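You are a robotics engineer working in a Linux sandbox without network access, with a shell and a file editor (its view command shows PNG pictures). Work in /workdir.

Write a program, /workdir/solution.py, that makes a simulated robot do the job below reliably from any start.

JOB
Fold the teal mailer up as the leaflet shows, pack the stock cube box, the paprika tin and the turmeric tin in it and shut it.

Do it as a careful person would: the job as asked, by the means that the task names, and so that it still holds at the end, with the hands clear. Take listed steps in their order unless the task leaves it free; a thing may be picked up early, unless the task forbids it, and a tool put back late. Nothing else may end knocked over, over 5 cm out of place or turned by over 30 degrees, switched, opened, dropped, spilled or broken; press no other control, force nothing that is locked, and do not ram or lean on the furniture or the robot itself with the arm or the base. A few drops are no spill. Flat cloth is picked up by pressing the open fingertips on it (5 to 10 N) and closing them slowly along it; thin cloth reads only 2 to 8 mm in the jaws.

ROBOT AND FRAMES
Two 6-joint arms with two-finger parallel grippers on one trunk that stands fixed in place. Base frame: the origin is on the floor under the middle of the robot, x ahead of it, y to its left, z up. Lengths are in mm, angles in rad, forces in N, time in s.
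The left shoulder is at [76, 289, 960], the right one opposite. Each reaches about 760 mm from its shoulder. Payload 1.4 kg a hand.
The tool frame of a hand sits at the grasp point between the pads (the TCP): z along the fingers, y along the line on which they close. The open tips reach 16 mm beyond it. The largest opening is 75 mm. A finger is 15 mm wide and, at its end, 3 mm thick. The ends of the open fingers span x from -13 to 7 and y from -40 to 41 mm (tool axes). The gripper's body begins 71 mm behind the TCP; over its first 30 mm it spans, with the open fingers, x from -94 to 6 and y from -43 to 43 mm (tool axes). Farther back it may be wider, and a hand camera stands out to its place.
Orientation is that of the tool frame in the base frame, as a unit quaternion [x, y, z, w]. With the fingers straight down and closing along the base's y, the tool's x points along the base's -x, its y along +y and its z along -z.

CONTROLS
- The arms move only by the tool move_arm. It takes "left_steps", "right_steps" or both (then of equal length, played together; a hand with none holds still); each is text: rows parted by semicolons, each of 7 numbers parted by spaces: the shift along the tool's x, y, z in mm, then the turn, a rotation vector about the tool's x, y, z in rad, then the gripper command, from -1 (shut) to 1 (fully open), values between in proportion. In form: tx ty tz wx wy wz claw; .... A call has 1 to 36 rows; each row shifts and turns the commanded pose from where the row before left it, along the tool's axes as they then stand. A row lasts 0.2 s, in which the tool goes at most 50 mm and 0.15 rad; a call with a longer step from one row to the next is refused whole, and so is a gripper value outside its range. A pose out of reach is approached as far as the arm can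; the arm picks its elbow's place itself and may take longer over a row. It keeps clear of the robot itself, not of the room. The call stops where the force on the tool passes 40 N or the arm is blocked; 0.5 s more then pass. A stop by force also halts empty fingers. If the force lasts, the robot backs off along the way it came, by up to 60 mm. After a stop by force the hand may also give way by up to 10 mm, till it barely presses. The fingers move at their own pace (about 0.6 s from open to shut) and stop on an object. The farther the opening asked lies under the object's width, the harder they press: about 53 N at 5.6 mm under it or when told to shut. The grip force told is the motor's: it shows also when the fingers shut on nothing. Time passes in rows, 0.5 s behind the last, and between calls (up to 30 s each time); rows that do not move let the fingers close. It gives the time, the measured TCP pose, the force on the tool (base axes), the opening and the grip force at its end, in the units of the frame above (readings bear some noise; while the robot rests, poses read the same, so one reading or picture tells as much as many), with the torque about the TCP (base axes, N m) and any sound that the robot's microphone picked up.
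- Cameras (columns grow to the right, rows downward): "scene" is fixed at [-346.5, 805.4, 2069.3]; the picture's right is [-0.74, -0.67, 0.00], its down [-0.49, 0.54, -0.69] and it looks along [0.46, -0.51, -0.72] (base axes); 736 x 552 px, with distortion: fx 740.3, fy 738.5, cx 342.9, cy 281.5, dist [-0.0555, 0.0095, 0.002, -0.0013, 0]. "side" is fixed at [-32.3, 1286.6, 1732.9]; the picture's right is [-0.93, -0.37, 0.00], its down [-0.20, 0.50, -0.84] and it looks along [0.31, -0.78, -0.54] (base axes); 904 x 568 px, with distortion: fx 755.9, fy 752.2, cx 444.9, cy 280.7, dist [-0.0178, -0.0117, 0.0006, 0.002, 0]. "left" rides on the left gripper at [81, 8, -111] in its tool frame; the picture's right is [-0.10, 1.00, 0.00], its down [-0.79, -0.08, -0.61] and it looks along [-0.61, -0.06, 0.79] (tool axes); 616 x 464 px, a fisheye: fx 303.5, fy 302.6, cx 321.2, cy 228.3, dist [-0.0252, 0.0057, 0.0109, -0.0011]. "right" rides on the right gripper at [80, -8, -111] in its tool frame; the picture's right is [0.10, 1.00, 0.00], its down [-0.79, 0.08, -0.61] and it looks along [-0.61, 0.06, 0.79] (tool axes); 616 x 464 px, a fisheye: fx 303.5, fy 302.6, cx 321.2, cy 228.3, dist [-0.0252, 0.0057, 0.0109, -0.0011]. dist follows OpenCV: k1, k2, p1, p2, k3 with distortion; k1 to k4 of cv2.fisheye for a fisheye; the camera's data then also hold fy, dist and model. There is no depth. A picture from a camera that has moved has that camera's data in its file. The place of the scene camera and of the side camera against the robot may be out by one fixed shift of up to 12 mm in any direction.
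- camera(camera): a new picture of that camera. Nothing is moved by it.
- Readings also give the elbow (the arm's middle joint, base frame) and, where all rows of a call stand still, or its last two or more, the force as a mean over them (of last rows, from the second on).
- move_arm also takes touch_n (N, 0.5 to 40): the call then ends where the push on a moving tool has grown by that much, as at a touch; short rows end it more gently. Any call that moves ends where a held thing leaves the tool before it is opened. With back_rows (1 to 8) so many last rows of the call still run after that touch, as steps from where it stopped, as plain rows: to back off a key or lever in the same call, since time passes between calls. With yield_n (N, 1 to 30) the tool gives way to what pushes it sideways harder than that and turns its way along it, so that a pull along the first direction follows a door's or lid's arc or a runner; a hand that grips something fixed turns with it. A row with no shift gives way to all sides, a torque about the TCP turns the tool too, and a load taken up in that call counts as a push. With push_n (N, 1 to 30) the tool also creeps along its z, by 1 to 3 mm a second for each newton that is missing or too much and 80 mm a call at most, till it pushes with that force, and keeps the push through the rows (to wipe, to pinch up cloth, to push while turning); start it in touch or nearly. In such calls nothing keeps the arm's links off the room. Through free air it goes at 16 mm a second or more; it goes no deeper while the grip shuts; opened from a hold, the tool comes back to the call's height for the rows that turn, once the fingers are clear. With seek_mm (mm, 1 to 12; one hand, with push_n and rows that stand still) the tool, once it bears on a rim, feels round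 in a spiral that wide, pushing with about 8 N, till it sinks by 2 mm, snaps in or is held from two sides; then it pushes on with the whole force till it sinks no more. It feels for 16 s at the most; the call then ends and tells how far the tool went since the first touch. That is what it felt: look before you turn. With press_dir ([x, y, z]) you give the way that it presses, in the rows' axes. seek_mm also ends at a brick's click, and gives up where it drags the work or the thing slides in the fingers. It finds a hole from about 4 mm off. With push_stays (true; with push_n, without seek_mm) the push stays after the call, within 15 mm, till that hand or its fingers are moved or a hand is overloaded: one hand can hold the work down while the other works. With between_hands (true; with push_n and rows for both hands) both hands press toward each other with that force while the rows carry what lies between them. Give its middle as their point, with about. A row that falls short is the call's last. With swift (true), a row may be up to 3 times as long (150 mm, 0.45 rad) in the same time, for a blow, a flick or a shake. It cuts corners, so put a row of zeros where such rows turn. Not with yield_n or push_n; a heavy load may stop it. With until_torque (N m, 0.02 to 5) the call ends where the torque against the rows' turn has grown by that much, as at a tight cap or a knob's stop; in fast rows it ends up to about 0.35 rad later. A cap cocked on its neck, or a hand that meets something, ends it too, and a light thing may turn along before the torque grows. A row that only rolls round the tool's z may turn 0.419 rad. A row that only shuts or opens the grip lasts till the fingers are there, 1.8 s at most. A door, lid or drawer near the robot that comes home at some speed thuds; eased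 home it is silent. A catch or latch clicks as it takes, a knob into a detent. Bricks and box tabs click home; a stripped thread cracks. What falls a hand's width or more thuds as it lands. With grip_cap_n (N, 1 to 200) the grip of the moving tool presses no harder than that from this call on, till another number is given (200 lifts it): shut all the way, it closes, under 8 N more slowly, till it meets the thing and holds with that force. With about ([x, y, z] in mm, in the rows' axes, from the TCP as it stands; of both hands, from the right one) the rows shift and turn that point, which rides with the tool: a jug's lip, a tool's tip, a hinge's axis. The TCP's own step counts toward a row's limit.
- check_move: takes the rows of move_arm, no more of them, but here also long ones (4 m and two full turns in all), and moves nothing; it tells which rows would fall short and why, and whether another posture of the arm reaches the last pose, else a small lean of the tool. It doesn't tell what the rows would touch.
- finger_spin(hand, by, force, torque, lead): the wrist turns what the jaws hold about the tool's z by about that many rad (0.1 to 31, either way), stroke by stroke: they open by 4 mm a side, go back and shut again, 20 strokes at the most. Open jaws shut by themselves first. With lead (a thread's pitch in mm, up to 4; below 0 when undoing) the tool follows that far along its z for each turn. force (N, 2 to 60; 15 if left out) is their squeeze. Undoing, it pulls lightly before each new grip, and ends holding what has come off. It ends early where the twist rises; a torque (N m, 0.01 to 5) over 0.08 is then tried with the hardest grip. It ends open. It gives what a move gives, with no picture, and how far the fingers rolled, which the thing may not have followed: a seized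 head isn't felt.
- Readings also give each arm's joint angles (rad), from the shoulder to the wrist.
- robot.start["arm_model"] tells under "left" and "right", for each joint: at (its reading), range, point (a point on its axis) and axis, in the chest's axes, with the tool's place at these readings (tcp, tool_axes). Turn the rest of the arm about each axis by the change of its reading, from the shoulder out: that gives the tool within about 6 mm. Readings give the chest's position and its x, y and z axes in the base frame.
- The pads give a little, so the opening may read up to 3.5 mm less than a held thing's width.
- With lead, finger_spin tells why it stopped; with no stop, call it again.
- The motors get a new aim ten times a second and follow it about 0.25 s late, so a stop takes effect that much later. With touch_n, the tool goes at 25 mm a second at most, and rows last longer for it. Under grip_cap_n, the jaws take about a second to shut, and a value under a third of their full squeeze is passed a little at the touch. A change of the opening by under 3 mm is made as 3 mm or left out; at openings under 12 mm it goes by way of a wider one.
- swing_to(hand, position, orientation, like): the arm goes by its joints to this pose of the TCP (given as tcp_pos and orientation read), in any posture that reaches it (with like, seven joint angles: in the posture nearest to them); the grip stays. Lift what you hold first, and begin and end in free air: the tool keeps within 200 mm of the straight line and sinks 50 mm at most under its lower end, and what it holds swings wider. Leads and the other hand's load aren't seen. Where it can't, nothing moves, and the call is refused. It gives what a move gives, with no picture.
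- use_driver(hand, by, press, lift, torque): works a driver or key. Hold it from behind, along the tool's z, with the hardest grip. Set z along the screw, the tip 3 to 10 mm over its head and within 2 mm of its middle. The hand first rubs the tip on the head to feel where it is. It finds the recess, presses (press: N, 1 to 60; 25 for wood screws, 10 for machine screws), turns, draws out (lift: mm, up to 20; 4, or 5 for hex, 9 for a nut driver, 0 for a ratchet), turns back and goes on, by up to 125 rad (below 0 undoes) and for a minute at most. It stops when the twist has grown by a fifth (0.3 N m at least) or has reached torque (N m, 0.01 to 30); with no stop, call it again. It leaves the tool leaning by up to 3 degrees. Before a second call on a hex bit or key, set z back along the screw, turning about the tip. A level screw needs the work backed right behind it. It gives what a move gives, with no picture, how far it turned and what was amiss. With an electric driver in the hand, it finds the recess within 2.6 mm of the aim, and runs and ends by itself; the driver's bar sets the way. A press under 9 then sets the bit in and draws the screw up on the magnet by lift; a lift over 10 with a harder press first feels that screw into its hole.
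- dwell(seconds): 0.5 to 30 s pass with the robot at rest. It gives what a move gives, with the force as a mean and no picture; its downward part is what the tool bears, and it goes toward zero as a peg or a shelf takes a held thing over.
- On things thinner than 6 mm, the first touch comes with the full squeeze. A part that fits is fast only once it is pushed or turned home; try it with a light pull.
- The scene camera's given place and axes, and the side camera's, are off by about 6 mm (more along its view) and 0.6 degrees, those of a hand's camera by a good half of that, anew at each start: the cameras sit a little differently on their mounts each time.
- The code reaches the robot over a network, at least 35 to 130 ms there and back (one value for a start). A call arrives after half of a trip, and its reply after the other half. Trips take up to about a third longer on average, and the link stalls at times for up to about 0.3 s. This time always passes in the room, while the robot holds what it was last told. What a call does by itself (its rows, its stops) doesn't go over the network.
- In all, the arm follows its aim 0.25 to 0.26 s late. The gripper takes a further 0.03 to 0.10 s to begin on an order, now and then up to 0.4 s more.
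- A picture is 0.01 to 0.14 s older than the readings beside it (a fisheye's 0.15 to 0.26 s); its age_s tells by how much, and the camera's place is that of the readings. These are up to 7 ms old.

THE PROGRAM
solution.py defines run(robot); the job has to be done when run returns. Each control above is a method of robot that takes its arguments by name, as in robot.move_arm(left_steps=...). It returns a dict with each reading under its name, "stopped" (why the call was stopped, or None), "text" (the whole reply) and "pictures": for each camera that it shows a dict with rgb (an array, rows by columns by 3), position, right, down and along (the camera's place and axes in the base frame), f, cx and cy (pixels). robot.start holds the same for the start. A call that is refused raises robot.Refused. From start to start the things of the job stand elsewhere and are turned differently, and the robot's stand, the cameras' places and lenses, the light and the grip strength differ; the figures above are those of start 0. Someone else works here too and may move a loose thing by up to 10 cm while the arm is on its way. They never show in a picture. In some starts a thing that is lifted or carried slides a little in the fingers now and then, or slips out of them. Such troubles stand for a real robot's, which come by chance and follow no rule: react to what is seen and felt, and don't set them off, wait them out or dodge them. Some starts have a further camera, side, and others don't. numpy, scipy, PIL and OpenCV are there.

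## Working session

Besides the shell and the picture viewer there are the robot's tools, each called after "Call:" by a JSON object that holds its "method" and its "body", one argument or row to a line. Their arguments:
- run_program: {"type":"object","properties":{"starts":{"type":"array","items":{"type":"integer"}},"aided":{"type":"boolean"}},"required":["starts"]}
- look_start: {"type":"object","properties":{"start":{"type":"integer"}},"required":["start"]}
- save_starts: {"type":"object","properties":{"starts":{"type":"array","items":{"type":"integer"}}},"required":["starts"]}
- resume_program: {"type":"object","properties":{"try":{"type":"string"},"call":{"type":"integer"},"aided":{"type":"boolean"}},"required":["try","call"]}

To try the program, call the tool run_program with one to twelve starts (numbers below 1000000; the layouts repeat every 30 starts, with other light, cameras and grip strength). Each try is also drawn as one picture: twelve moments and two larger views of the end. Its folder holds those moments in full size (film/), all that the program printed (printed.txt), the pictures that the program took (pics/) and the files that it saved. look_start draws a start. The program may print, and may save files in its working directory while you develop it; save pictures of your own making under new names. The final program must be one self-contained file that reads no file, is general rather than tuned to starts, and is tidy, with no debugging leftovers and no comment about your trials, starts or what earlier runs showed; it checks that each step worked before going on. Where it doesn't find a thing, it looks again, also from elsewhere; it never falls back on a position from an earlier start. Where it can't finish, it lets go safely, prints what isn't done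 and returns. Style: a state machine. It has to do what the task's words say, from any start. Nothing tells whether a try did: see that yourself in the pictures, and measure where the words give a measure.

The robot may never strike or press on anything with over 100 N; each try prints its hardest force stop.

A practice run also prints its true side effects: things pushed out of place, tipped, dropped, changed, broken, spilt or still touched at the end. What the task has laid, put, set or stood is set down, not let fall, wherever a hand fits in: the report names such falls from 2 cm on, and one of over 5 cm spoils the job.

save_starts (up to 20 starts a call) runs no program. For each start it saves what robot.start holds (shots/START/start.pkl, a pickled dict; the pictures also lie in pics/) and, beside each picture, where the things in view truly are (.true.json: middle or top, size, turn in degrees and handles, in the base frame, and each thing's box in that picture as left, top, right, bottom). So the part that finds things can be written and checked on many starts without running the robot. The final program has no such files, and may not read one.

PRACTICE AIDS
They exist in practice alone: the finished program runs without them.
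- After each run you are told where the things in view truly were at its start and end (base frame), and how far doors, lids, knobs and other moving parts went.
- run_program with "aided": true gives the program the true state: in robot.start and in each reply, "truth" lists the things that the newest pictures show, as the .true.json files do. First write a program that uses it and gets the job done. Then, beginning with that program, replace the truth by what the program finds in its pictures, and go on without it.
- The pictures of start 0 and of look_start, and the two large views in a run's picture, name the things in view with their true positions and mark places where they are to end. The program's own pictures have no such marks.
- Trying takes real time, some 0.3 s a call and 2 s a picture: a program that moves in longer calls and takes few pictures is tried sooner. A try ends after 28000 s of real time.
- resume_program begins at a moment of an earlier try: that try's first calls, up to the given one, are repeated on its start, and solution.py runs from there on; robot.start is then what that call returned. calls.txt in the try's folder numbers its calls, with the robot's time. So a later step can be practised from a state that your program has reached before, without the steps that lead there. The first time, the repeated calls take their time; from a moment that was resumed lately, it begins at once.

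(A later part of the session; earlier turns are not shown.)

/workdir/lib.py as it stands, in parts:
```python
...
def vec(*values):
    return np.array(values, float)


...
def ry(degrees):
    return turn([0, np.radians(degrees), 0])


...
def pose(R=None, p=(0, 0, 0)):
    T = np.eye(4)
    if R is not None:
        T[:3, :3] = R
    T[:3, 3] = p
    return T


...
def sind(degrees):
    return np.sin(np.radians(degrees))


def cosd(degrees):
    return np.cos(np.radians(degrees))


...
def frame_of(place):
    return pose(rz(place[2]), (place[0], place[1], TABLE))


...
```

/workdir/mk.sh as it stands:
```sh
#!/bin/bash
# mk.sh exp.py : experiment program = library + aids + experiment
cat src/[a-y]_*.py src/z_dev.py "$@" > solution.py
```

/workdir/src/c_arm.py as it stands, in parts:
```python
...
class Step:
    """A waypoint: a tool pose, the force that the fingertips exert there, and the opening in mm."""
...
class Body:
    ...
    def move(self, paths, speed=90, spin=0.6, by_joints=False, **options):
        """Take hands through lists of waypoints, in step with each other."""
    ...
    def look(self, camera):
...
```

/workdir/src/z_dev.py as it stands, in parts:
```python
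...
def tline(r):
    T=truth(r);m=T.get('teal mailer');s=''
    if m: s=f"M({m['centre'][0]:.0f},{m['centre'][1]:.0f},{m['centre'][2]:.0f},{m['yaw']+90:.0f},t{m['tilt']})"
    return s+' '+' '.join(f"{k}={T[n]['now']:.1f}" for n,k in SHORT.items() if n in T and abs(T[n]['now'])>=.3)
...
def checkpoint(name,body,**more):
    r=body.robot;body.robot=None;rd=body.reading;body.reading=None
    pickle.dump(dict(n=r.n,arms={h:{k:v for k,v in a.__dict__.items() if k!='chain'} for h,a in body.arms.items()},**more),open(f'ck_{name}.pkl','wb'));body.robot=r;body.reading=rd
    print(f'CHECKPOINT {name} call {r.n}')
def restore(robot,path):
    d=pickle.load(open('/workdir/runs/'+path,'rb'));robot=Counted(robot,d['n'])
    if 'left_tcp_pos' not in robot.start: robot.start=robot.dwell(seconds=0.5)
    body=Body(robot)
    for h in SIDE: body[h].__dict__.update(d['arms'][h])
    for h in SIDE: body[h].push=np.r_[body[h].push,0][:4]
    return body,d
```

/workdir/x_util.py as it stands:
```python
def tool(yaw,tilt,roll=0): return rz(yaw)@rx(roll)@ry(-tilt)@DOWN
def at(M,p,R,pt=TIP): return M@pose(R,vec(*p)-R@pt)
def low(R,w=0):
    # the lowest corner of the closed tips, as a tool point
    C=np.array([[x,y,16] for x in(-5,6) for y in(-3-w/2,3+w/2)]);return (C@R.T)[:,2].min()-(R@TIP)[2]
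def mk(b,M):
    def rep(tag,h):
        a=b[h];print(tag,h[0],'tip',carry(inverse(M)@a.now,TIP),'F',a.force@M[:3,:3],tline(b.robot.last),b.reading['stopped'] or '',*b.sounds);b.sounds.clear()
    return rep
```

Call:
{"method": "resume_program", "body": {
  "try": "018_start11",
  "call": 40,
  "aided": true
}}

```text
start 11: the program crashed; ended at 90 s after 19 calls; force stops 0; side effects: kit box is still touched; kit box front is still touched; picture: runs/020_start11/film.png
truly, at the start (base frame, mm): teal mailer middle [364.0, 84.0, 741.0], turned -96.0 degrees; stock cube box middle [683.0, -249.0, 762.0], turned -71.0 degrees; teal mailer inside top [368.0, 84.0, 743.0], turned -96.0 degrees; paprika tin middle [603.0, -277.0, 762.0], turned -71.0 degrees; turmeric tin middle [523.0, -305.0, 762.0], turned -71.0 degrees; teal mailer front wall middle [277.0, 93.0, 741.0], turned to 0.0 degrees (shut 90.0, open 0.0); teal mailer right front ear middle [265.0, -27.0, 741.0], turned to -0.0 degrees (shut 90.0, open 0.0); teal mailer right outer wall middle [351.0, -43.0, 741.0], turned to -0.0 degrees (shut 90.0, open 0.0); teal mailer right wall top middle [347.0, -75.0, 741.0], turned to 0.0 degrees (shut 90.0, open 0.0); teal mailer right inner wall middle [344.0, -107.0, 741.0], turned to 0.0 degrees (shut 90.0, open 0.0); teal mailer left front ear middle [290.0, 214.0, 741.0], turned to -0.0 degrees (shut 90.0, open 0.0); teal mailer back wall middle [452.0, 75.0, 741.0], turned to -0.0 degrees (shut 90.0, open 0.0); teal mailer right back ear middle [437.0, -45.0, 741.0], turned to 0.0 degrees (shut 90.0, open 0.0); teal mailer left outer wall middle [377.0, 211.0, 741.0], turned to -0.0 degrees (shut 90.0, open 0.0); teal mailer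 left wall top middle [381.0, 243.0, 741.0], turned to 0.0 degrees (shut 90.0, open 0.0); teal mailer left back ear middle [463.0, 195.0, 741.0], turned to 0.0 degrees (shut 90.0, open 0.0)
truly, at the end (base frame, mm): teal mailer middle [362.0, 95.0, 742.0], turned -95.0 degrees; stock cube box middle [683.0, -249.0, 762.0], turned -71.0 degrees; teal mailer inside top [366.0, 94.0, 743.0], turned -95.0 degrees; paprika tin middle [603.0, -277.0, 762.0], turned -71.0 degrees; turmeric tin middle [523.0, -305.0, 762.0], turned -71.0 degrees; teal mailer left front ear middle [287.0, 223.0, 742.0], turned to 0.0 degrees (shut 90.0, open 0.0); teal mailer front wall middle [275.0, 102.0, 742.0], turned to 0.1 degrees (shut 90.0, open 0.0); teal mailer left outer wall middle [373.0, 222.0, 742.0], turned to 0.0 degrees (shut 90.0, open 0.0); teal mailer left wall top middle [376.0, 254.0, 742.0], turned to 3.2 degrees (shut 90.0, open 0.0); teal mailer left inner wall middle [379.0, 286.0, 743.0], turned to -1.2 degrees (shut 90.0, open 0.0); teal mailer left back ear middle [459.0, 208.0, 742.0], turned to 0.0 degrees (shut 90.0, open 0.0); teal mailer back wall middle [450.0, 87.0, 742.0], turned to -0.0 degrees (shut 90.0, open 0.0); teal mailer right front ear middle [265.0, -18.0, 742.0], turned to 0.1 degrees (shut 90.0, open 0.0); teal mailer right outer wall middle [351.0, -32.0, 742.0], turned to 0.0 degrees (shut 90.0, open 0.0); teal mailer right wall top middle [348.0, -65.0, 742.0], turned to -0.0 degrees (shut 90.0, open 0.0); teal mailer right back ear middle [438.0, -33.0, 742.0], turned to 0.0 degrees (shut 90.0, open 0.0)
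truly, parts that move: teal mailer front wall turns from 90 (shut) to 0 (open) degrees: 0 at the start, 0 to 0.5 on the way, 0.1 at the end; teal mailer right front ear turns from 90 (shut) to 0 (open) degrees: -0 at the start, -0 to 0.1 on the way, 0.1 at the end; teal mailer right outer wall turns from 90 (shut) to 0 (open) degrees: -0 at the start, -0 to -0 on the way, 0 at the end; teal mailer right wall top turns from 90 (shut) to 0 (open) degrees: 0 at the start, 0 to 0 on the way, -0 at the end; teal mailer right inner wall turns from 90 (shut) to 0 (open) degrees: 0 at the start, 0 to 0 on the way, 0 at the end; teal mailer left front ear turns from 90 (shut) to 0 (open) degrees: -0 at the start, -0 to -0 on the way, 0 at the end; teal mailer back wall turns from 90 (shut) to 0 (open) degrees: -0 at the start, -0 to -0 on the way, -0 at the end; teal mailer right back ear turns from 90 (shut) to 0 (open) degrees: 0 at the start, 0 to 0 on the way, 0 at the end
down l tip [ -4.9 188.3  -0.5] F [ 2.6 -0.7 18. ] M(376,95,741,-7,t0)  
w 65.1 11.7
shut l tip [ -5.8 187.5  -0.4] F [ 3.5  1.9 14. ] M(376,97,742,-7,t0) tL=1.2 
w 62.6 th15 l tip [ -5.4 187.6   7.5] F [-4.3  2.7 12. ] M(376,97,742,-7,t0) tL=7.9 iL=7.9 
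w 61.7 th30 l tip [ -5.2 184.5  14.7] F [-0.8  1.8 14.7] M(376,97,741,-7,t0) tL=15.7 iL=14.7 
w 42.2 th50 l tip [ -8.2 175.3  17. ] F [1.3 0.4 7.9] M(375,96,742,-6,t0) tL=2.5 iL=-1.4 
held l tip [ -8.2 175.3  17. ] F [1.3 0.4 7.9] M(373,101,742,-6,t0) tL=2.9 iL=-1.4 
free l tip [  0.5 174.2  68.3] F [ 0.3  0.7 -1.9] M(374,91,742,-6,t0) tL=2.9 iL=-1.4 
down l tip [-94.4  57.8   0.4] F [-0.2 -0.  20.5] M(374,91,741,-6,t0) tL=2.9 iL=-1.4 
w 63.0 6.4
shut l tip [-89.8  58.5   1. ] F [-4.2 -2.  20.5] M(374,91,741,-6,t0) F=0.5 tL=3.0 iL=-1.3 
w 52.1 th15 l tip [-86.2  58.5   7.1] F [-2.2 -1.1 15.9] M(373,91,741,-6,t0) tL=3.0 iL=-1.3 
w 23.9 th30 l tip [-78.7  57.8   8.4] F [-0.4 -0.  10.1] M(368,92,742,-5,t0) tL=3.1 iL=-1.3 
w 0.0 th50 l tip [-78.2  59.4   3.6] F [-4.2  1.8  4.4] M(362,95,742,-5,t0) tL=3.2 iL=-1.3 
held l tip [-78.2  59.4   3.6] F [-4.2  1.8  4.4] M(362,95,742,-5,t0) tL=3.2 iL=-1.2 
Traceback (most recent call last):
  File "solution.py", line 563, in run
    pinch_lift(b,'left',M,(-59,60,0),(-1,0,0),57,8,-1,0,50,rep,F=5,N=18)
    ~~~~~~~~~~^^^^^^^^^^^^^^^^^^^^^^^^^^^^^^^^^^^^^^^^^^^^^^^^^^^^^^^^^^
  File "solution.py", line 559, in pinch_lift
    T=b[h].meant;b.move({h:[Step(T,width=75)]*2+[Step(pose(p=(0,0,40))@T)]},grip_cap_n=200);rep('free',h)
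                 ~~~~~~^^^^^^^^^^^^^^^^^^^^^^^^^^^^^^^^^^^^^^^^^^^^^^^^^^^^^^^^^^^^^^^^^^^^
  File "solution.py", line 417, in move
    raise Trouble(f'the {hand} hand cannot reach {np.round(goal.T[:3, 3])}')
<run_path>.Trouble: the left hand cannot reach [317. 164. 818.]
```

```bash
cd /workdir && cat > x_pinch.py <<'E'
def pinch_lift(b,h,M,origin,out,L,a,sgn,tilt,top,rep,F=8,N=18,hold=5):
    out=vec(*out);up=vec(0,0,1);W=M[:3,:3]
    def frame(rho):
        e=out*cosd(rho)+up*sind(rho);n=-out*sind(rho)+up*cosd(rho);y=sgn*e;z=-n
        return np.c_[np.cross(y,z),y,z]@ry(-tilt)
    def P(rho,w,lift=0):
        R=frame(rho);corner=vec(6 if tilt>0 else 0,-sgn*(w/2+(3 if rho>0 else 0)),16)
        return at(M,vec(*origin)-out*(a+(3 if rho>0 else 0))+up*(3+lift),R,corner)
    w0=min(75,L+a+7);r0=-np.degrees(4/w0)
    b.move({h:Step(P(r0,w0,45),width=w0)},speed=200,by_joints=True,grip_cap_n=200);b.look(h)
    b.move({h:[P(r0,w0,4),Step(P(r0,w0),(0,0,-8))]},speed=50);rep('down',h)
    S=Step(P(r0,L+a),(0,0,-N),width=L+a-9,offset=-sgn*w0*.35)
    b.move({h:[S]*6},grip_cap_n=F);print('w',b[h].width,b.reading[h+'_grasp_force'],end=' ');rep('shut',h)
    for ths in((4,8,12),(18,top)):
        path=[]
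        for th in ths:
            dx,dy=L*cosd(th)+1.5*sind(th)+a,L*sind(th)-1.5*cosd(th)-1.5;w=np.hypot(dx,dy)
            path.append(Step(P(np.degrees(np.arctan2(dy,dx)),w),(0,0,-N),offset=-sgn*w/2))
        b.move({h:path},spin=.4);print('w',b[h].width,b.reading[h+'_grasp_force'],end=' ');rep(f'th{th}',h)
    for k in range(hold): r=b.robot.dwell(seconds=1.0);print('   ',r[h+'_gripper_width'],tline(r)[20:])
    T=b[h].meant;b.move({h:[Step(T,(0,0,-8),width=75,offset=-sgn*w/2)]*2+[Step(pose(p=(0,0,40))@T)]},grip_cap_n=200);rep('free',h)
E
cat > e15.py <<'E'
def run(robot):
    b,d=restore(robot,'018_start11/ck_drag.pkl');pl=d['place'];M=frame_of(pl);rep=mk(b,M);W=M[:3,:3]
    pinch_lift(b,'left',M,(0,159.7,0),(0,1,0),58,10,1,0,28,rep,F=8,N=20)
    pinch_lift(b,'left',M,(187,87,0),(0,1,0),48,12,1,20,22,rep,F=6,N=20)
    pinch_lift(b,'left',M,(-59,60,0),(-1,0,0),57,10,-1,0,22,rep,F=10,N=22)
    b.move({'left':PARK['left']},speed=200,by_joints=True)
    pinch_lift(b,'right',M,(0,-159.7,0),(0,-1,0),58,10,-1,0,28,rep,F=6,N=20)
    b.move({'right':PARK['right']},speed=200,by_joints=True);b.look('side')
    checkpoint('lifted',b,place=pl)
E
./mk.sh x_util.py x_pinch.py e15.py
```

```text
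(no output)
```

Call:
{"method": "resume_program", "body": {
  "try": "018_start11",
  "call": 40,
  "aided": true
}}

```text
start 11: the program crashed; ended at 109 s after 36 calls; force stops 0; side effects: none; picture: runs/021_start11/film.png
truly, at the start (base frame, mm): teal mailer middle [364.0, 84.0, 741.0], turned -96.0 degrees; stock cube box middle [683.0, -249.0, 762.0], turned -71.0 degrees; teal mailer inside top [368.0, 84.0, 743.0], turned -96.0 degrees; paprika tin middle [603.0, -277.0, 762.0], turned -71.0 degrees; turmeric tin middle [523.0, -305.0, 762.0], turned -71.0 degrees; teal mailer front wall middle [277.0, 93.0, 741.0], turned to 0.0 degrees (shut 90.0, open 0.0); teal mailer right front ear middle [265.0, -27.0, 741.0], turned to -0.0 degrees (shut 90.0, open 0.0); teal mailer right outer wall middle [351.0, -43.0, 741.0], turned to -0.0 degrees (shut 90.0, open 0.0); teal mailer right wall top middle [347.0, -75.0, 741.0], turned to 0.0 degrees (shut 90.0, open 0.0); teal mailer right inner wall middle [344.0, -107.0, 741.0], turned to 0.0 degrees (shut 90.0, open 0.0); teal mailer left front ear middle [290.0, 214.0, 741.0], turned to -0.0 degrees (shut 90.0, open 0.0); teal mailer back wall middle [452.0, 75.0, 741.0], turned to -0.0 degrees (shut 90.0, open 0.0); teal mailer right back ear middle [437.0, -45.0, 741.0], turned to 0.0 degrees (shut 90.0, open 0.0); teal mailer left outer wall middle [377.0, 211.0, 741.0], turned to -0.0 degrees (shut 90.0, open 0.0); teal mailer left wall top middle [381.0, 243.0, 741.0], turned to 0.0 degrees (shut 90.0, open 0.0); teal mailer left back ear middle [463.0, 195.0, 741.0], turned to 0.0 degrees (shut 90.0, open 0.0)
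truly, at the end (base frame, mm): teal mailer middle [373.0, 93.0, 742.0], turned -96.0 degrees; stock cube box middle [683.0, -249.0, 762.0], turned -71.0 degrees; teal mailer inside top [377.0, 93.0, 743.0], turned -96.0 degrees; paprika tin middle [603.0, -277.0, 762.0], turned -71.0 degrees; turmeric tin middle [523.0, -305.0, 762.0], turned -71.0 degrees; teal mailer left front ear middle [300.0, 222.0, 745.0], turned to 0.0 degrees (shut 90.0, open 0.0); teal mailer front wall middle [286.0, 102.0, 745.0], turned to 7.9 degrees (shut 90.0, open 0.0); teal mailer left outer wall middle [386.0, 220.0, 742.0], turned to 0.1 degrees (shut 90.0, open 0.0); teal mailer left wall top middle [390.0, 252.0, 742.0], turned to 0.6 degrees (shut 90.0, open 0.0); teal mailer left inner wall middle [393.0, 284.0, 742.0], turned to -0.3 degrees (shut 90.0, open 0.0); teal mailer left back ear middle [472.0, 205.0, 742.0], turned to 0.2 degrees (shut 90.0, open 0.0); teal mailer back wall middle [461.0, 84.0, 742.0], turned to -0.0 degrees (shut 90.0, open 0.0); teal mailer right front ear middle [275.0, -18.0, 745.0], turned to 0.0 degrees (shut 90.0, open 0.0); teal mailer right outer wall middle [360.0, -34.0, 742.0], turned to 0.0 degrees (shut 90.0, open 0.0); teal mailer right wall top middle [357.0, -66.0, 742.0], turned to 0.0 degrees (shut 90.0, open 0.0); teal mailer right back ear middle [447.0, -36.0, 742.0], turned to 0.0 degrees (shut 90.0, open 0.0)
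truly, parts that move: teal mailer front wall turns from 90 (shut) to 0 (open) degrees: 0 at the start, 0 to 22.6 on the way, 7.9 at the end; teal mailer right front ear turns from 90 (shut) to 0 (open) degrees: -0 at the start, -0 to -0 on the way, 0 at the end; teal mailer right outer wall turns from 90 (shut) to 0 (open) degrees: -0 at the start, -0 to -0 on the way, 0 at the end; teal mailer right wall top turns from 90 (shut) to 0 (open) degrees: 0 at the start, 0 to 0 on the way, 0 at the end; teal mailer right inner wall turns from 90 (shut) to 0 (open) degrees: 0 at the start, 0 to 0 on the way, 0 at the end; teal mailer left front ear turns from 90 (shut) to 0 (open) degrees: -0 at the start, -0 to -0 on the way, 0 at the end; teal mailer back wall turns from 90 (shut) to 0 (open) degrees: -0 at the start, -0.1 to -0 on the way, -0 at the end; teal mailer right back ear turns from 90 (shut) to 0 (open) degrees: 0 at the start, 0 to 0 on the way, 0 at the end
down l tip [ -4.  187.9   0.9] F [ 2.1 -0.2  9.2] M(376,95,742,-7,t0)  
w 63.4 10.4 shut l tip [ -5.3 189.3  -1.1] F [ 3.   2.3 17.8] M(376,98,742,-7,t0) tL=0.7 
w 63.0 8.3 th12 l tip [ -5.2 188.4   5.7] F [-0.5  2.4 14.7] M(376,98,742,-7,t0) tL=6.3 iL=6.5 
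w 62.4 5.2 th28 l tip [ -4.8 185.7  13.2] F [ 1.2  1.2 14.9] M(376,98,741,-7,t0) tL=13.9 iL=13.9 
    62.2 tL=13.9 iL=13.9
    62.2 tL=13.9 iL=13.9
    62.2 tL=14.0 iL=13.9
    62.2 tL=14.0 iL=13.9
    58.8 tL=13.2 iL=14.1
free l tip [  1.1 181.8  58.3] F [-0.5  0.  -2.3] M(376,93,742,-6,t0) tL=0.6 iL=-0.3 
down l tip [187.6 110.6   0.4] F [-2.1 -0.  10.1] M(376,93,742,-6,t0) tL=0.6 iL=-0.3 
w 56.1 4.7 shut l tip [187.3 111.5  -3.1] F [-2.8  2.1 22.1] M(377,94,742,-6,t0) tL=0.6 iL=-0.3 
w 51.7 10.9 th12 l tip [188.4 111.2   2.4] F [-3.7  1.8 21.6] M(377,94,742,-6,t0) tL=0.6 iL=-0.3 wL=9.5 flap=0.3 
w 51.0 8.0 th22 l tip [187.7 108.9   6. ] F [ 0.6  0.7 20.7] M(377,94,742,-6,t0) tL=0.6 iL=-0.3 wL=19.8 flap=0.3 
    51.0 tL=0.6 iL=-0.3 wL=20.0 flap=0.3
    51.0 tL=0.6 iL=-0.3 wL=20.0 flap=0.3
    51.0 tL=0.6 iL=-0.3 wL=20.0 flap=0.3
    51.0 tL=0.6 iL=-0.3 wL=20.1 flap=0.3
    51.0 tL=0.6 iL=-0.3 wL=20.1 flap=0.3
free l tip [191.4 105.   54. ] F [13.1 -3.8 -1.7] M(375,93,742,-6,t0) tL=0.6 iL=-0.3 wL=6.3 flap=0.3 
down l tip [-92.3  58.3   0.9] F [ 0.5  0.7 12.5] M(375,93,742,-6,t0) tL=0.6 iL=-0.3 
w 64.7 13.7 shut l tip [-90.5  59.2   0.3] F [-3.1 -2.3 23.6] M(373,93,742,-6,t0) F=0.3 tL=0.6 iL=-0.3 
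w 64.3 11.3 th12 l tip [-89.7  59.2   6.3] F [-3.4 -1.4 19.7] M(373,93,741,-6,t0) F=13.0 tL=0.6 iL=-0.3 
w 63.4 8.0 th22 l tip [-88.2  58.7  11.6] F [-1.7 -2.2 18.1] M(373,93,741,-6,t0) F=22.6 tL=0.6 iL=-0.3 
    63.4 F=22.6 tL=0.6 iL=-0.3
    63.4 F=22.6 tL=0.6 iL=-0.3
    63.4 F=22.6 tL=0.6 iL=-0.3
    63.4 F=22.6 tL=0.6 iL=-0.3
    63.4 F=22.6 tL=0.6 iL=-0.3
free l tip [-80.1  57.8  53.1] F [ 3.1 -1.4 -1.6] M(373,93,742,-6,t0) F=7.9 tL=0.6 iL=-0.3 
Traceback (most recent call last):
  File "solution.py", line 564, in run
    b.move({'left':PARK['left']},speed=200,by_joints=True)
                   ^^^^
NameError: name 'PARK' is not defined
```

```bash
cd /workdir; ls; wc -l src/*.py x_*.py; cat mk.sh
```

```text
e1.py
e10.py
e11.py
e12.py
e13.py
e14.py
e15.py
e2.py
e3.py
e4.py
e5.py
e6.py
e7.py
e8.py
e9.py
g1.py
g2.py
g3.py
guard_data.pkl
guard_fit.pkl
lib.py
mk.sh
mont.py
parts.py
pics
rect.py
runs
shots
solution.py
src
start0
summ.py
t1.py
t10.py
t11.py
t12.py
t2.py
t3.py
t4.py
t5.py
t6.py
t7.py
t8.py
t9.py
top.py
x_cal.py
x_pinch.py
x_util.py
  144 src/a_geom.py
  122 src/b_cam.py
  163 src/c_arm.py
   39 src/cam.py
   69 src/d_flat.py
   20 src/fing.py
   41 src/fit0.py
   84 src/lib0.py
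   30 src/z_dev.py
   21 x_cal.py
   21 x_pinch.py
    9 x_util.py
  763 total
#!/bin/bash
# mk.sh exp.py : experiment program = library + aids + experiment
cat src/[a-y]_*.py src/z_dev.py "$@" > solution.py
```

```bash
cd /workdir; cat src/a_geom.py src/b_cam.py
```

```text
import numpy as np
import cv2
from scipy.ndimage import map_coordinates
from scipy.optimize import least_squares
from scipy.spatial.transform import Rotation


# ---------------------------------------------------------------- geometry

def vec(*values):
    return np.array(values, float)


def unit(v):
    return np.asarray(v, float) / np.linalg.norm(v)


def turn(rotvec):
    return cv2.Rodrigues(np.asarray(rotvec, float))[0]


def rotvec(R):
    return Rotation.from_matrix(R).as_rotvec()


def rx(degrees):
    return turn([np.radians(degrees), 0, 0])


def ry(degrees):
    return turn([0, np.radians(degrees), 0])


def rz(degrees):
    return turn([0, 0, np.radians(degrees)])


def pose(R=None, p=(0, 0, 0)):
    T = np.eye(4)
    if R is not None:
        T[:3, :3] = R
    T[:3, 3] = p
    return T


def nudge(x):
    """The pose made of a shift x[:3] and a rotation vector x[3:6]."""
    return pose(turn(x[3:6]), x[:3])


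def inverse(T):
    return pose(T[:3, :3].T, -T[:3, :3].T @ T[:3, 3])


def carry(T, points):
    return np.asarray(points, float) @ T[:3, :3].T + T[:3, 3]


def blend(A, B, t):
    w = rotvec(A[:3, :3].T @ B[:3, :3])
    return pose(A[:3, :3] @ turn(w * t), A[:3, 3] * (1 - t) + B[:3, 3] * t)


def apart(A, B):
    """Distance in mm and angle in rad between two poses."""
    cosine = (np.trace(A[:3, :3].T @ B[:3, :3]) - 1) / 2
    return np.linalg.norm(A[:3, 3] - B[:3, 3]), np.arccos(np.clip(cosine, -1, 1))


def sind(degrees):
    return np.sin(np.radians(degrees))


def cosd(degrees):
    return np.cos(np.radians(degrees))


# ---------------------------------------------------------------- kinematics

SIDE = {'left': 1, 'right': -1}
OTHER = {'left': 'right', 'right': 'left'}
DOWN = np.diag([-1.0, 1.0, -1.0])
TIP = vec(0, 0, 16)
LIMITS = np.array([[-2.583, 3.019], [-1.536, 2.059], [0.42, 3.054],
                   [-1.536, 1.536], [0.035, 3.107], [-2.059, 2.059]])


class Chain:
    """One arm as built: joint axes with all joints at zero, and both ways of solving it."""

    def __init__(self, side):
        y = 300.0 * side
        self.side = side
        self.shoulder = vec(60, y, 960)
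        self.points = np.array([[60, y, 919], [80, y, 960], [80, y, 1224],
                                [20, y, 1469], [20, y, 1543], [20, y, 1543]])
        self.axes = np.array([[0, 0, -side], [0, 1, 0], [0, 1, 0],
                              [0, 1, 0], [-side, 0, 0], [0, 1, 0]], float)
        self.tool = pose(np.array([[1, 0, 0], [0, 0, -side], [0, side, 0]]),
                         [64, y - 166.3 * side, 1543])

    def forward(self, q):
        """The tool's pose, and a point on each joint's axis with its direction."""
        T, points, axes = np.eye(4), [], []
        for p, a, angle in zip(self.points, self.axes, q):
            points.append(T[:3, :3] @ p + T[:3, 3])
            axes.append(T[:3, :3] @ a)
            R = turn(a * angle)
            T = T @ pose(R, p - R @ p)
        return T @ self.tool, np.array(points), np.array(axes)

    def solve(self, T):
        """Joint angles for a tool pose; beyond reach the elbow comes out past its limit."""
        x, z, upper, lower = T[:3, 0], T[:3, 2], 264.0, 252.24
        wrist = T[:3, 3] - 44 * x - 166.3 * z - self.shoulder
        heading = np.arctan2(wrist[1], wrist[0])
        out = vec(np.cos(heading), np.sin(heading), 0)
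        lean = np.arccos(np.clip(-self.side * (z[1] * out[0] - z[0] * out[1]), -1, 1))
        pitch = np.arctan2(z @ out, z[2]) % (2 * np.pi)
        r, h = wrist @ out - 20 - 74 * np.sin(pitch), wrist[2] - 74 * np.cos(pitch)
        cosine = (r * r + h * h - upper ** 2 - lower ** 2) / (2 * upper * lower)
        bend = np.arccos(max(cosine, -1)) if cosine <= 1 else 1 - cosine
        lift = np.arctan2(r, h) - np.arctan2(lower * np.sin(bend), upper + lower * np.cos(bend))
        elbow = bend + np.arctan2(60, 245)
        level = out * np.cos(pitch) - vec(0, 0, np.sin(pitch))
        roll = -self.side * np.arctan2(z @ np.cross(level, x), level @ x)
        return vec(-self.side * heading, lift, elbow, pitch - lift - elbow, lean, roll)

    def load(self, q):
        """Roughly the torque of the arm's own weight on each joint, in N m."""
        T, points, axes = self.forward(q)
        masses = ((1, (points[1] + points[2]) / 2, 1.2), (2, (points[2] + points[3]) / 2, 0.9),
                  (3, points[4], 0.8), (5, carry(T, (-34, 0, -96)), 0.75))
        torque = np.zeros(6)
        for last, at, kg in masses:
            arm = at - points[:last + 1]
            a = axes[:last + 1]
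            torque[:last + 1] += 0.00981 * kg * (a[:, 1] * arm[:, 0] - a[:, 0] * arm[:, 1])
        return torque


def leeway(q):
    """How far the nearest joint is from its limit, in rad."""
    return min((q - LIMITS[:, 0]).min(), (LIMITS[:, 1] - q).min())


# ---------------------------------------------------------------- cameras

MOUNTS = {'left': nudge(vec(80.4, 7.8, -111.1, -0.497, -0.547, 1.601)),
          'right': nudge(vec(80.3, -8.0, -111.0, -0.534, -0.484, 1.415))}


class View:
    """A picture with its lens and the pose of its camera."""

    def __init__(self, picture):
        self.rgb = np.asarray(picture['rgb'])
        self.focal = vec(picture['f'], picture.get('fy', picture['f']))
        self.centre = vec(picture['cx'], picture['cy'])
        self.dist = np.r_[picture.get('dist', []), np.zeros(5)][:5]
        self.fisheye = picture.get('model') == 'fisheye'
        u, _, vt = np.linalg.svd(np.array([picture[k] for k in ('right', 'down', 'along')], float).T)
        self.pose = pose(u @ vt, picture['position'])
        self.size = self.rgb.shape[1::-1]
        colour = self.rgb.astype(np.float32)
        red, green, blue = colour.transpose(2, 0, 1)
        self.light = colour.mean(2)
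        self.teal = (np.minimum(green, 1.15 * blue) - red) / (self.light + 10)

    def lens(self, X):
        """Pixels of points given in the camera's own axes."""
        d = self.dist
        if self.fisheye:
            r = np.hypot(X[..., 0], X[..., 1]) + 1e-9
            angle = np.minimum(np.arctan2(r, X[..., 2]), 1.9)
            s = angle * angle
            flat = X[..., :2] * (angle * (1 + s * (d[0] + s * (d[1] + s * (d[2] + s * d[3])))) / r)[..., None]
        else:
            depth = np.maximum(X[..., 2], 1.0)
            a, b = X[..., 0] / depth, X[..., 1] / depth
            s = np.minimum(a * a + b * b, 2.0)
            k = 1 + s * (d[0] + s * (d[1] + s * d[4]))
            flat = np.stack([a * k + 2 * d[2] * a * b + d[3] * (s + 2 * a * a),
                             b * k + 2 * d[3] * a * b + d[2] * (s + 2 * b * b)], -1)
        return flat * self.focal + self.centre

    def project(self, points, camera=None):
        camera = self.pose if camera is None else camera
        return self.lens((np.asarray(points, float) - camera[:3, 3]) @ camera[:3, :3])

    def rays(self, pixels):
        """Directions of pixels, in the camera's own axes."""
        pixels = np.asarray(pixels, float).reshape(-1, 2)
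        flat = (pixels - self.centre) / self.focal
        guess = flat.copy()
        for _ in range(8):
            r = np.linalg.norm(guess, axis=1, keepdims=True) + 1e-9
            if self.fisheye:
                X = np.c_[guess / r * np.sin(r), np.cos(r)]
            else:
                X = np.c_[guess, np.ones(len(guess))] / np.sqrt(1 + r * r)
            guess += flat - (self.lens(X) - self.centre) / self.focal
        return X

    def on_plane(self, pixels, height):
        rays = self.rays(pixels) @ self.pose[:3, :3].T
        return self.pose[:3, 3] + rays * ((height - self.pose[2, 3]) / rays[:, 2:])


def sample(image, pixels, outside=0.0):
    return map_coordinates(image, [pixels[..., 1], pixels[..., 0]], order=1, cval=outside)


def across(view, points, along, camera):
    """Pixels of points on edges, and the edges' unit normals in the picture."""
    pixels = view.project(points, camera)
    tangent = view.project(points + along, camera) - pixels
    normal = np.c_[-tangent[:, 1], tangent[:, 0]]
    return pixels, normal / (np.linalg.norm(normal, axis=1, keepdims=True) + 1e-9)


def find_steps(image, pixels, normals, reach):
    """Along each normal the strongest rise of the image: offset, height, and the values either side."""
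    offsets = np.arange(-reach - 1.5, reach + 1.6, 0.25)
    line = sample(image, pixels[:, None] + offsets[None, :, None] * normals[:, None])
    rise = line[:, 12:] - line[:, :-12]
    best = rise.argmax(1)
    rows = np.arange(len(best))
    window = line[rows[:, None], best[:, None] + np.arange(13)]
    height = rise[rows, best] * (best > 0) * (best < rise.shape[1] - 1)
    share = np.clip((window - window[:, :1]) / np.maximum(height, 1e-6)[:, None], 0, 1)
    where = offsets[best] + 0.25 * (12.5 - share.sum(1))
    return where, height, window[:, 0], window[:, -1]


FINGER_EDGES = (((-6.2, 37.5, 14.6), (-32.1, 37.5, -21.4), 14, -1),
                ((3.9, 37.5, 14.6), (-3.8, 37.5, 14.6), 5, -1),
                ((5.6, 41.3, 13.0), (5.6, 44.4, -4.4), 14, 1),
                ((5.6, 38.2, 14.6), (5.6, 39.5, 14.6), 3, 0))


def find_mount(view, nominal):
    """How a hand camera sits on its tool, from the outline of the open fingertips."""
    points, along, outward = [], [], []
    for side in (-1, 1):
        for a, b, count, facing in FINGER_EDGES:
            a, b = vec(*a) * (1, side, 1), vec(*b) * (1, side, 1)
            points += list(a + np.linspace(0.05, 0.95, count)[:, None] * (b - a))
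            along += [unit(b - a)] * count
            outward += [facing * side] * count
    points, along, outward = np.array(points), np.array(along), np.array(outward)
    x, green = np.zeros(6), view.rgb[..., 1].astype(np.float32)
    for reach in (14, 7, 3, 2):
        pixels, normals = across(view, points, along, nominal @ nudge(x))
        normals *= np.where(outward != 0, np.sign(normals[:, 0] * outward), -np.sign(normals[:, 1]))[:, None]
        where, height, dark, _ = find_steps(np.log(green + 30), pixels, normals, reach)
        if reach < 4:
            where = find_steps(green, pixels, normals, reach)[0]
        good = (height > 0.25) & (dark < np.log(140))
        seen = pixels + where[:, None] * normals

        def misfit(x):
            off = ((view.project(points, nominal @ nudge(x)) - seen) * normals).sum(1)
            return np.r_[off * good / 0.4, x[:3] / 3, x[3:] / 0.005]
        x = least_squares(misfit, x, loss='soft_l1').x
    return x if good.mean() > 0.6 else None
```

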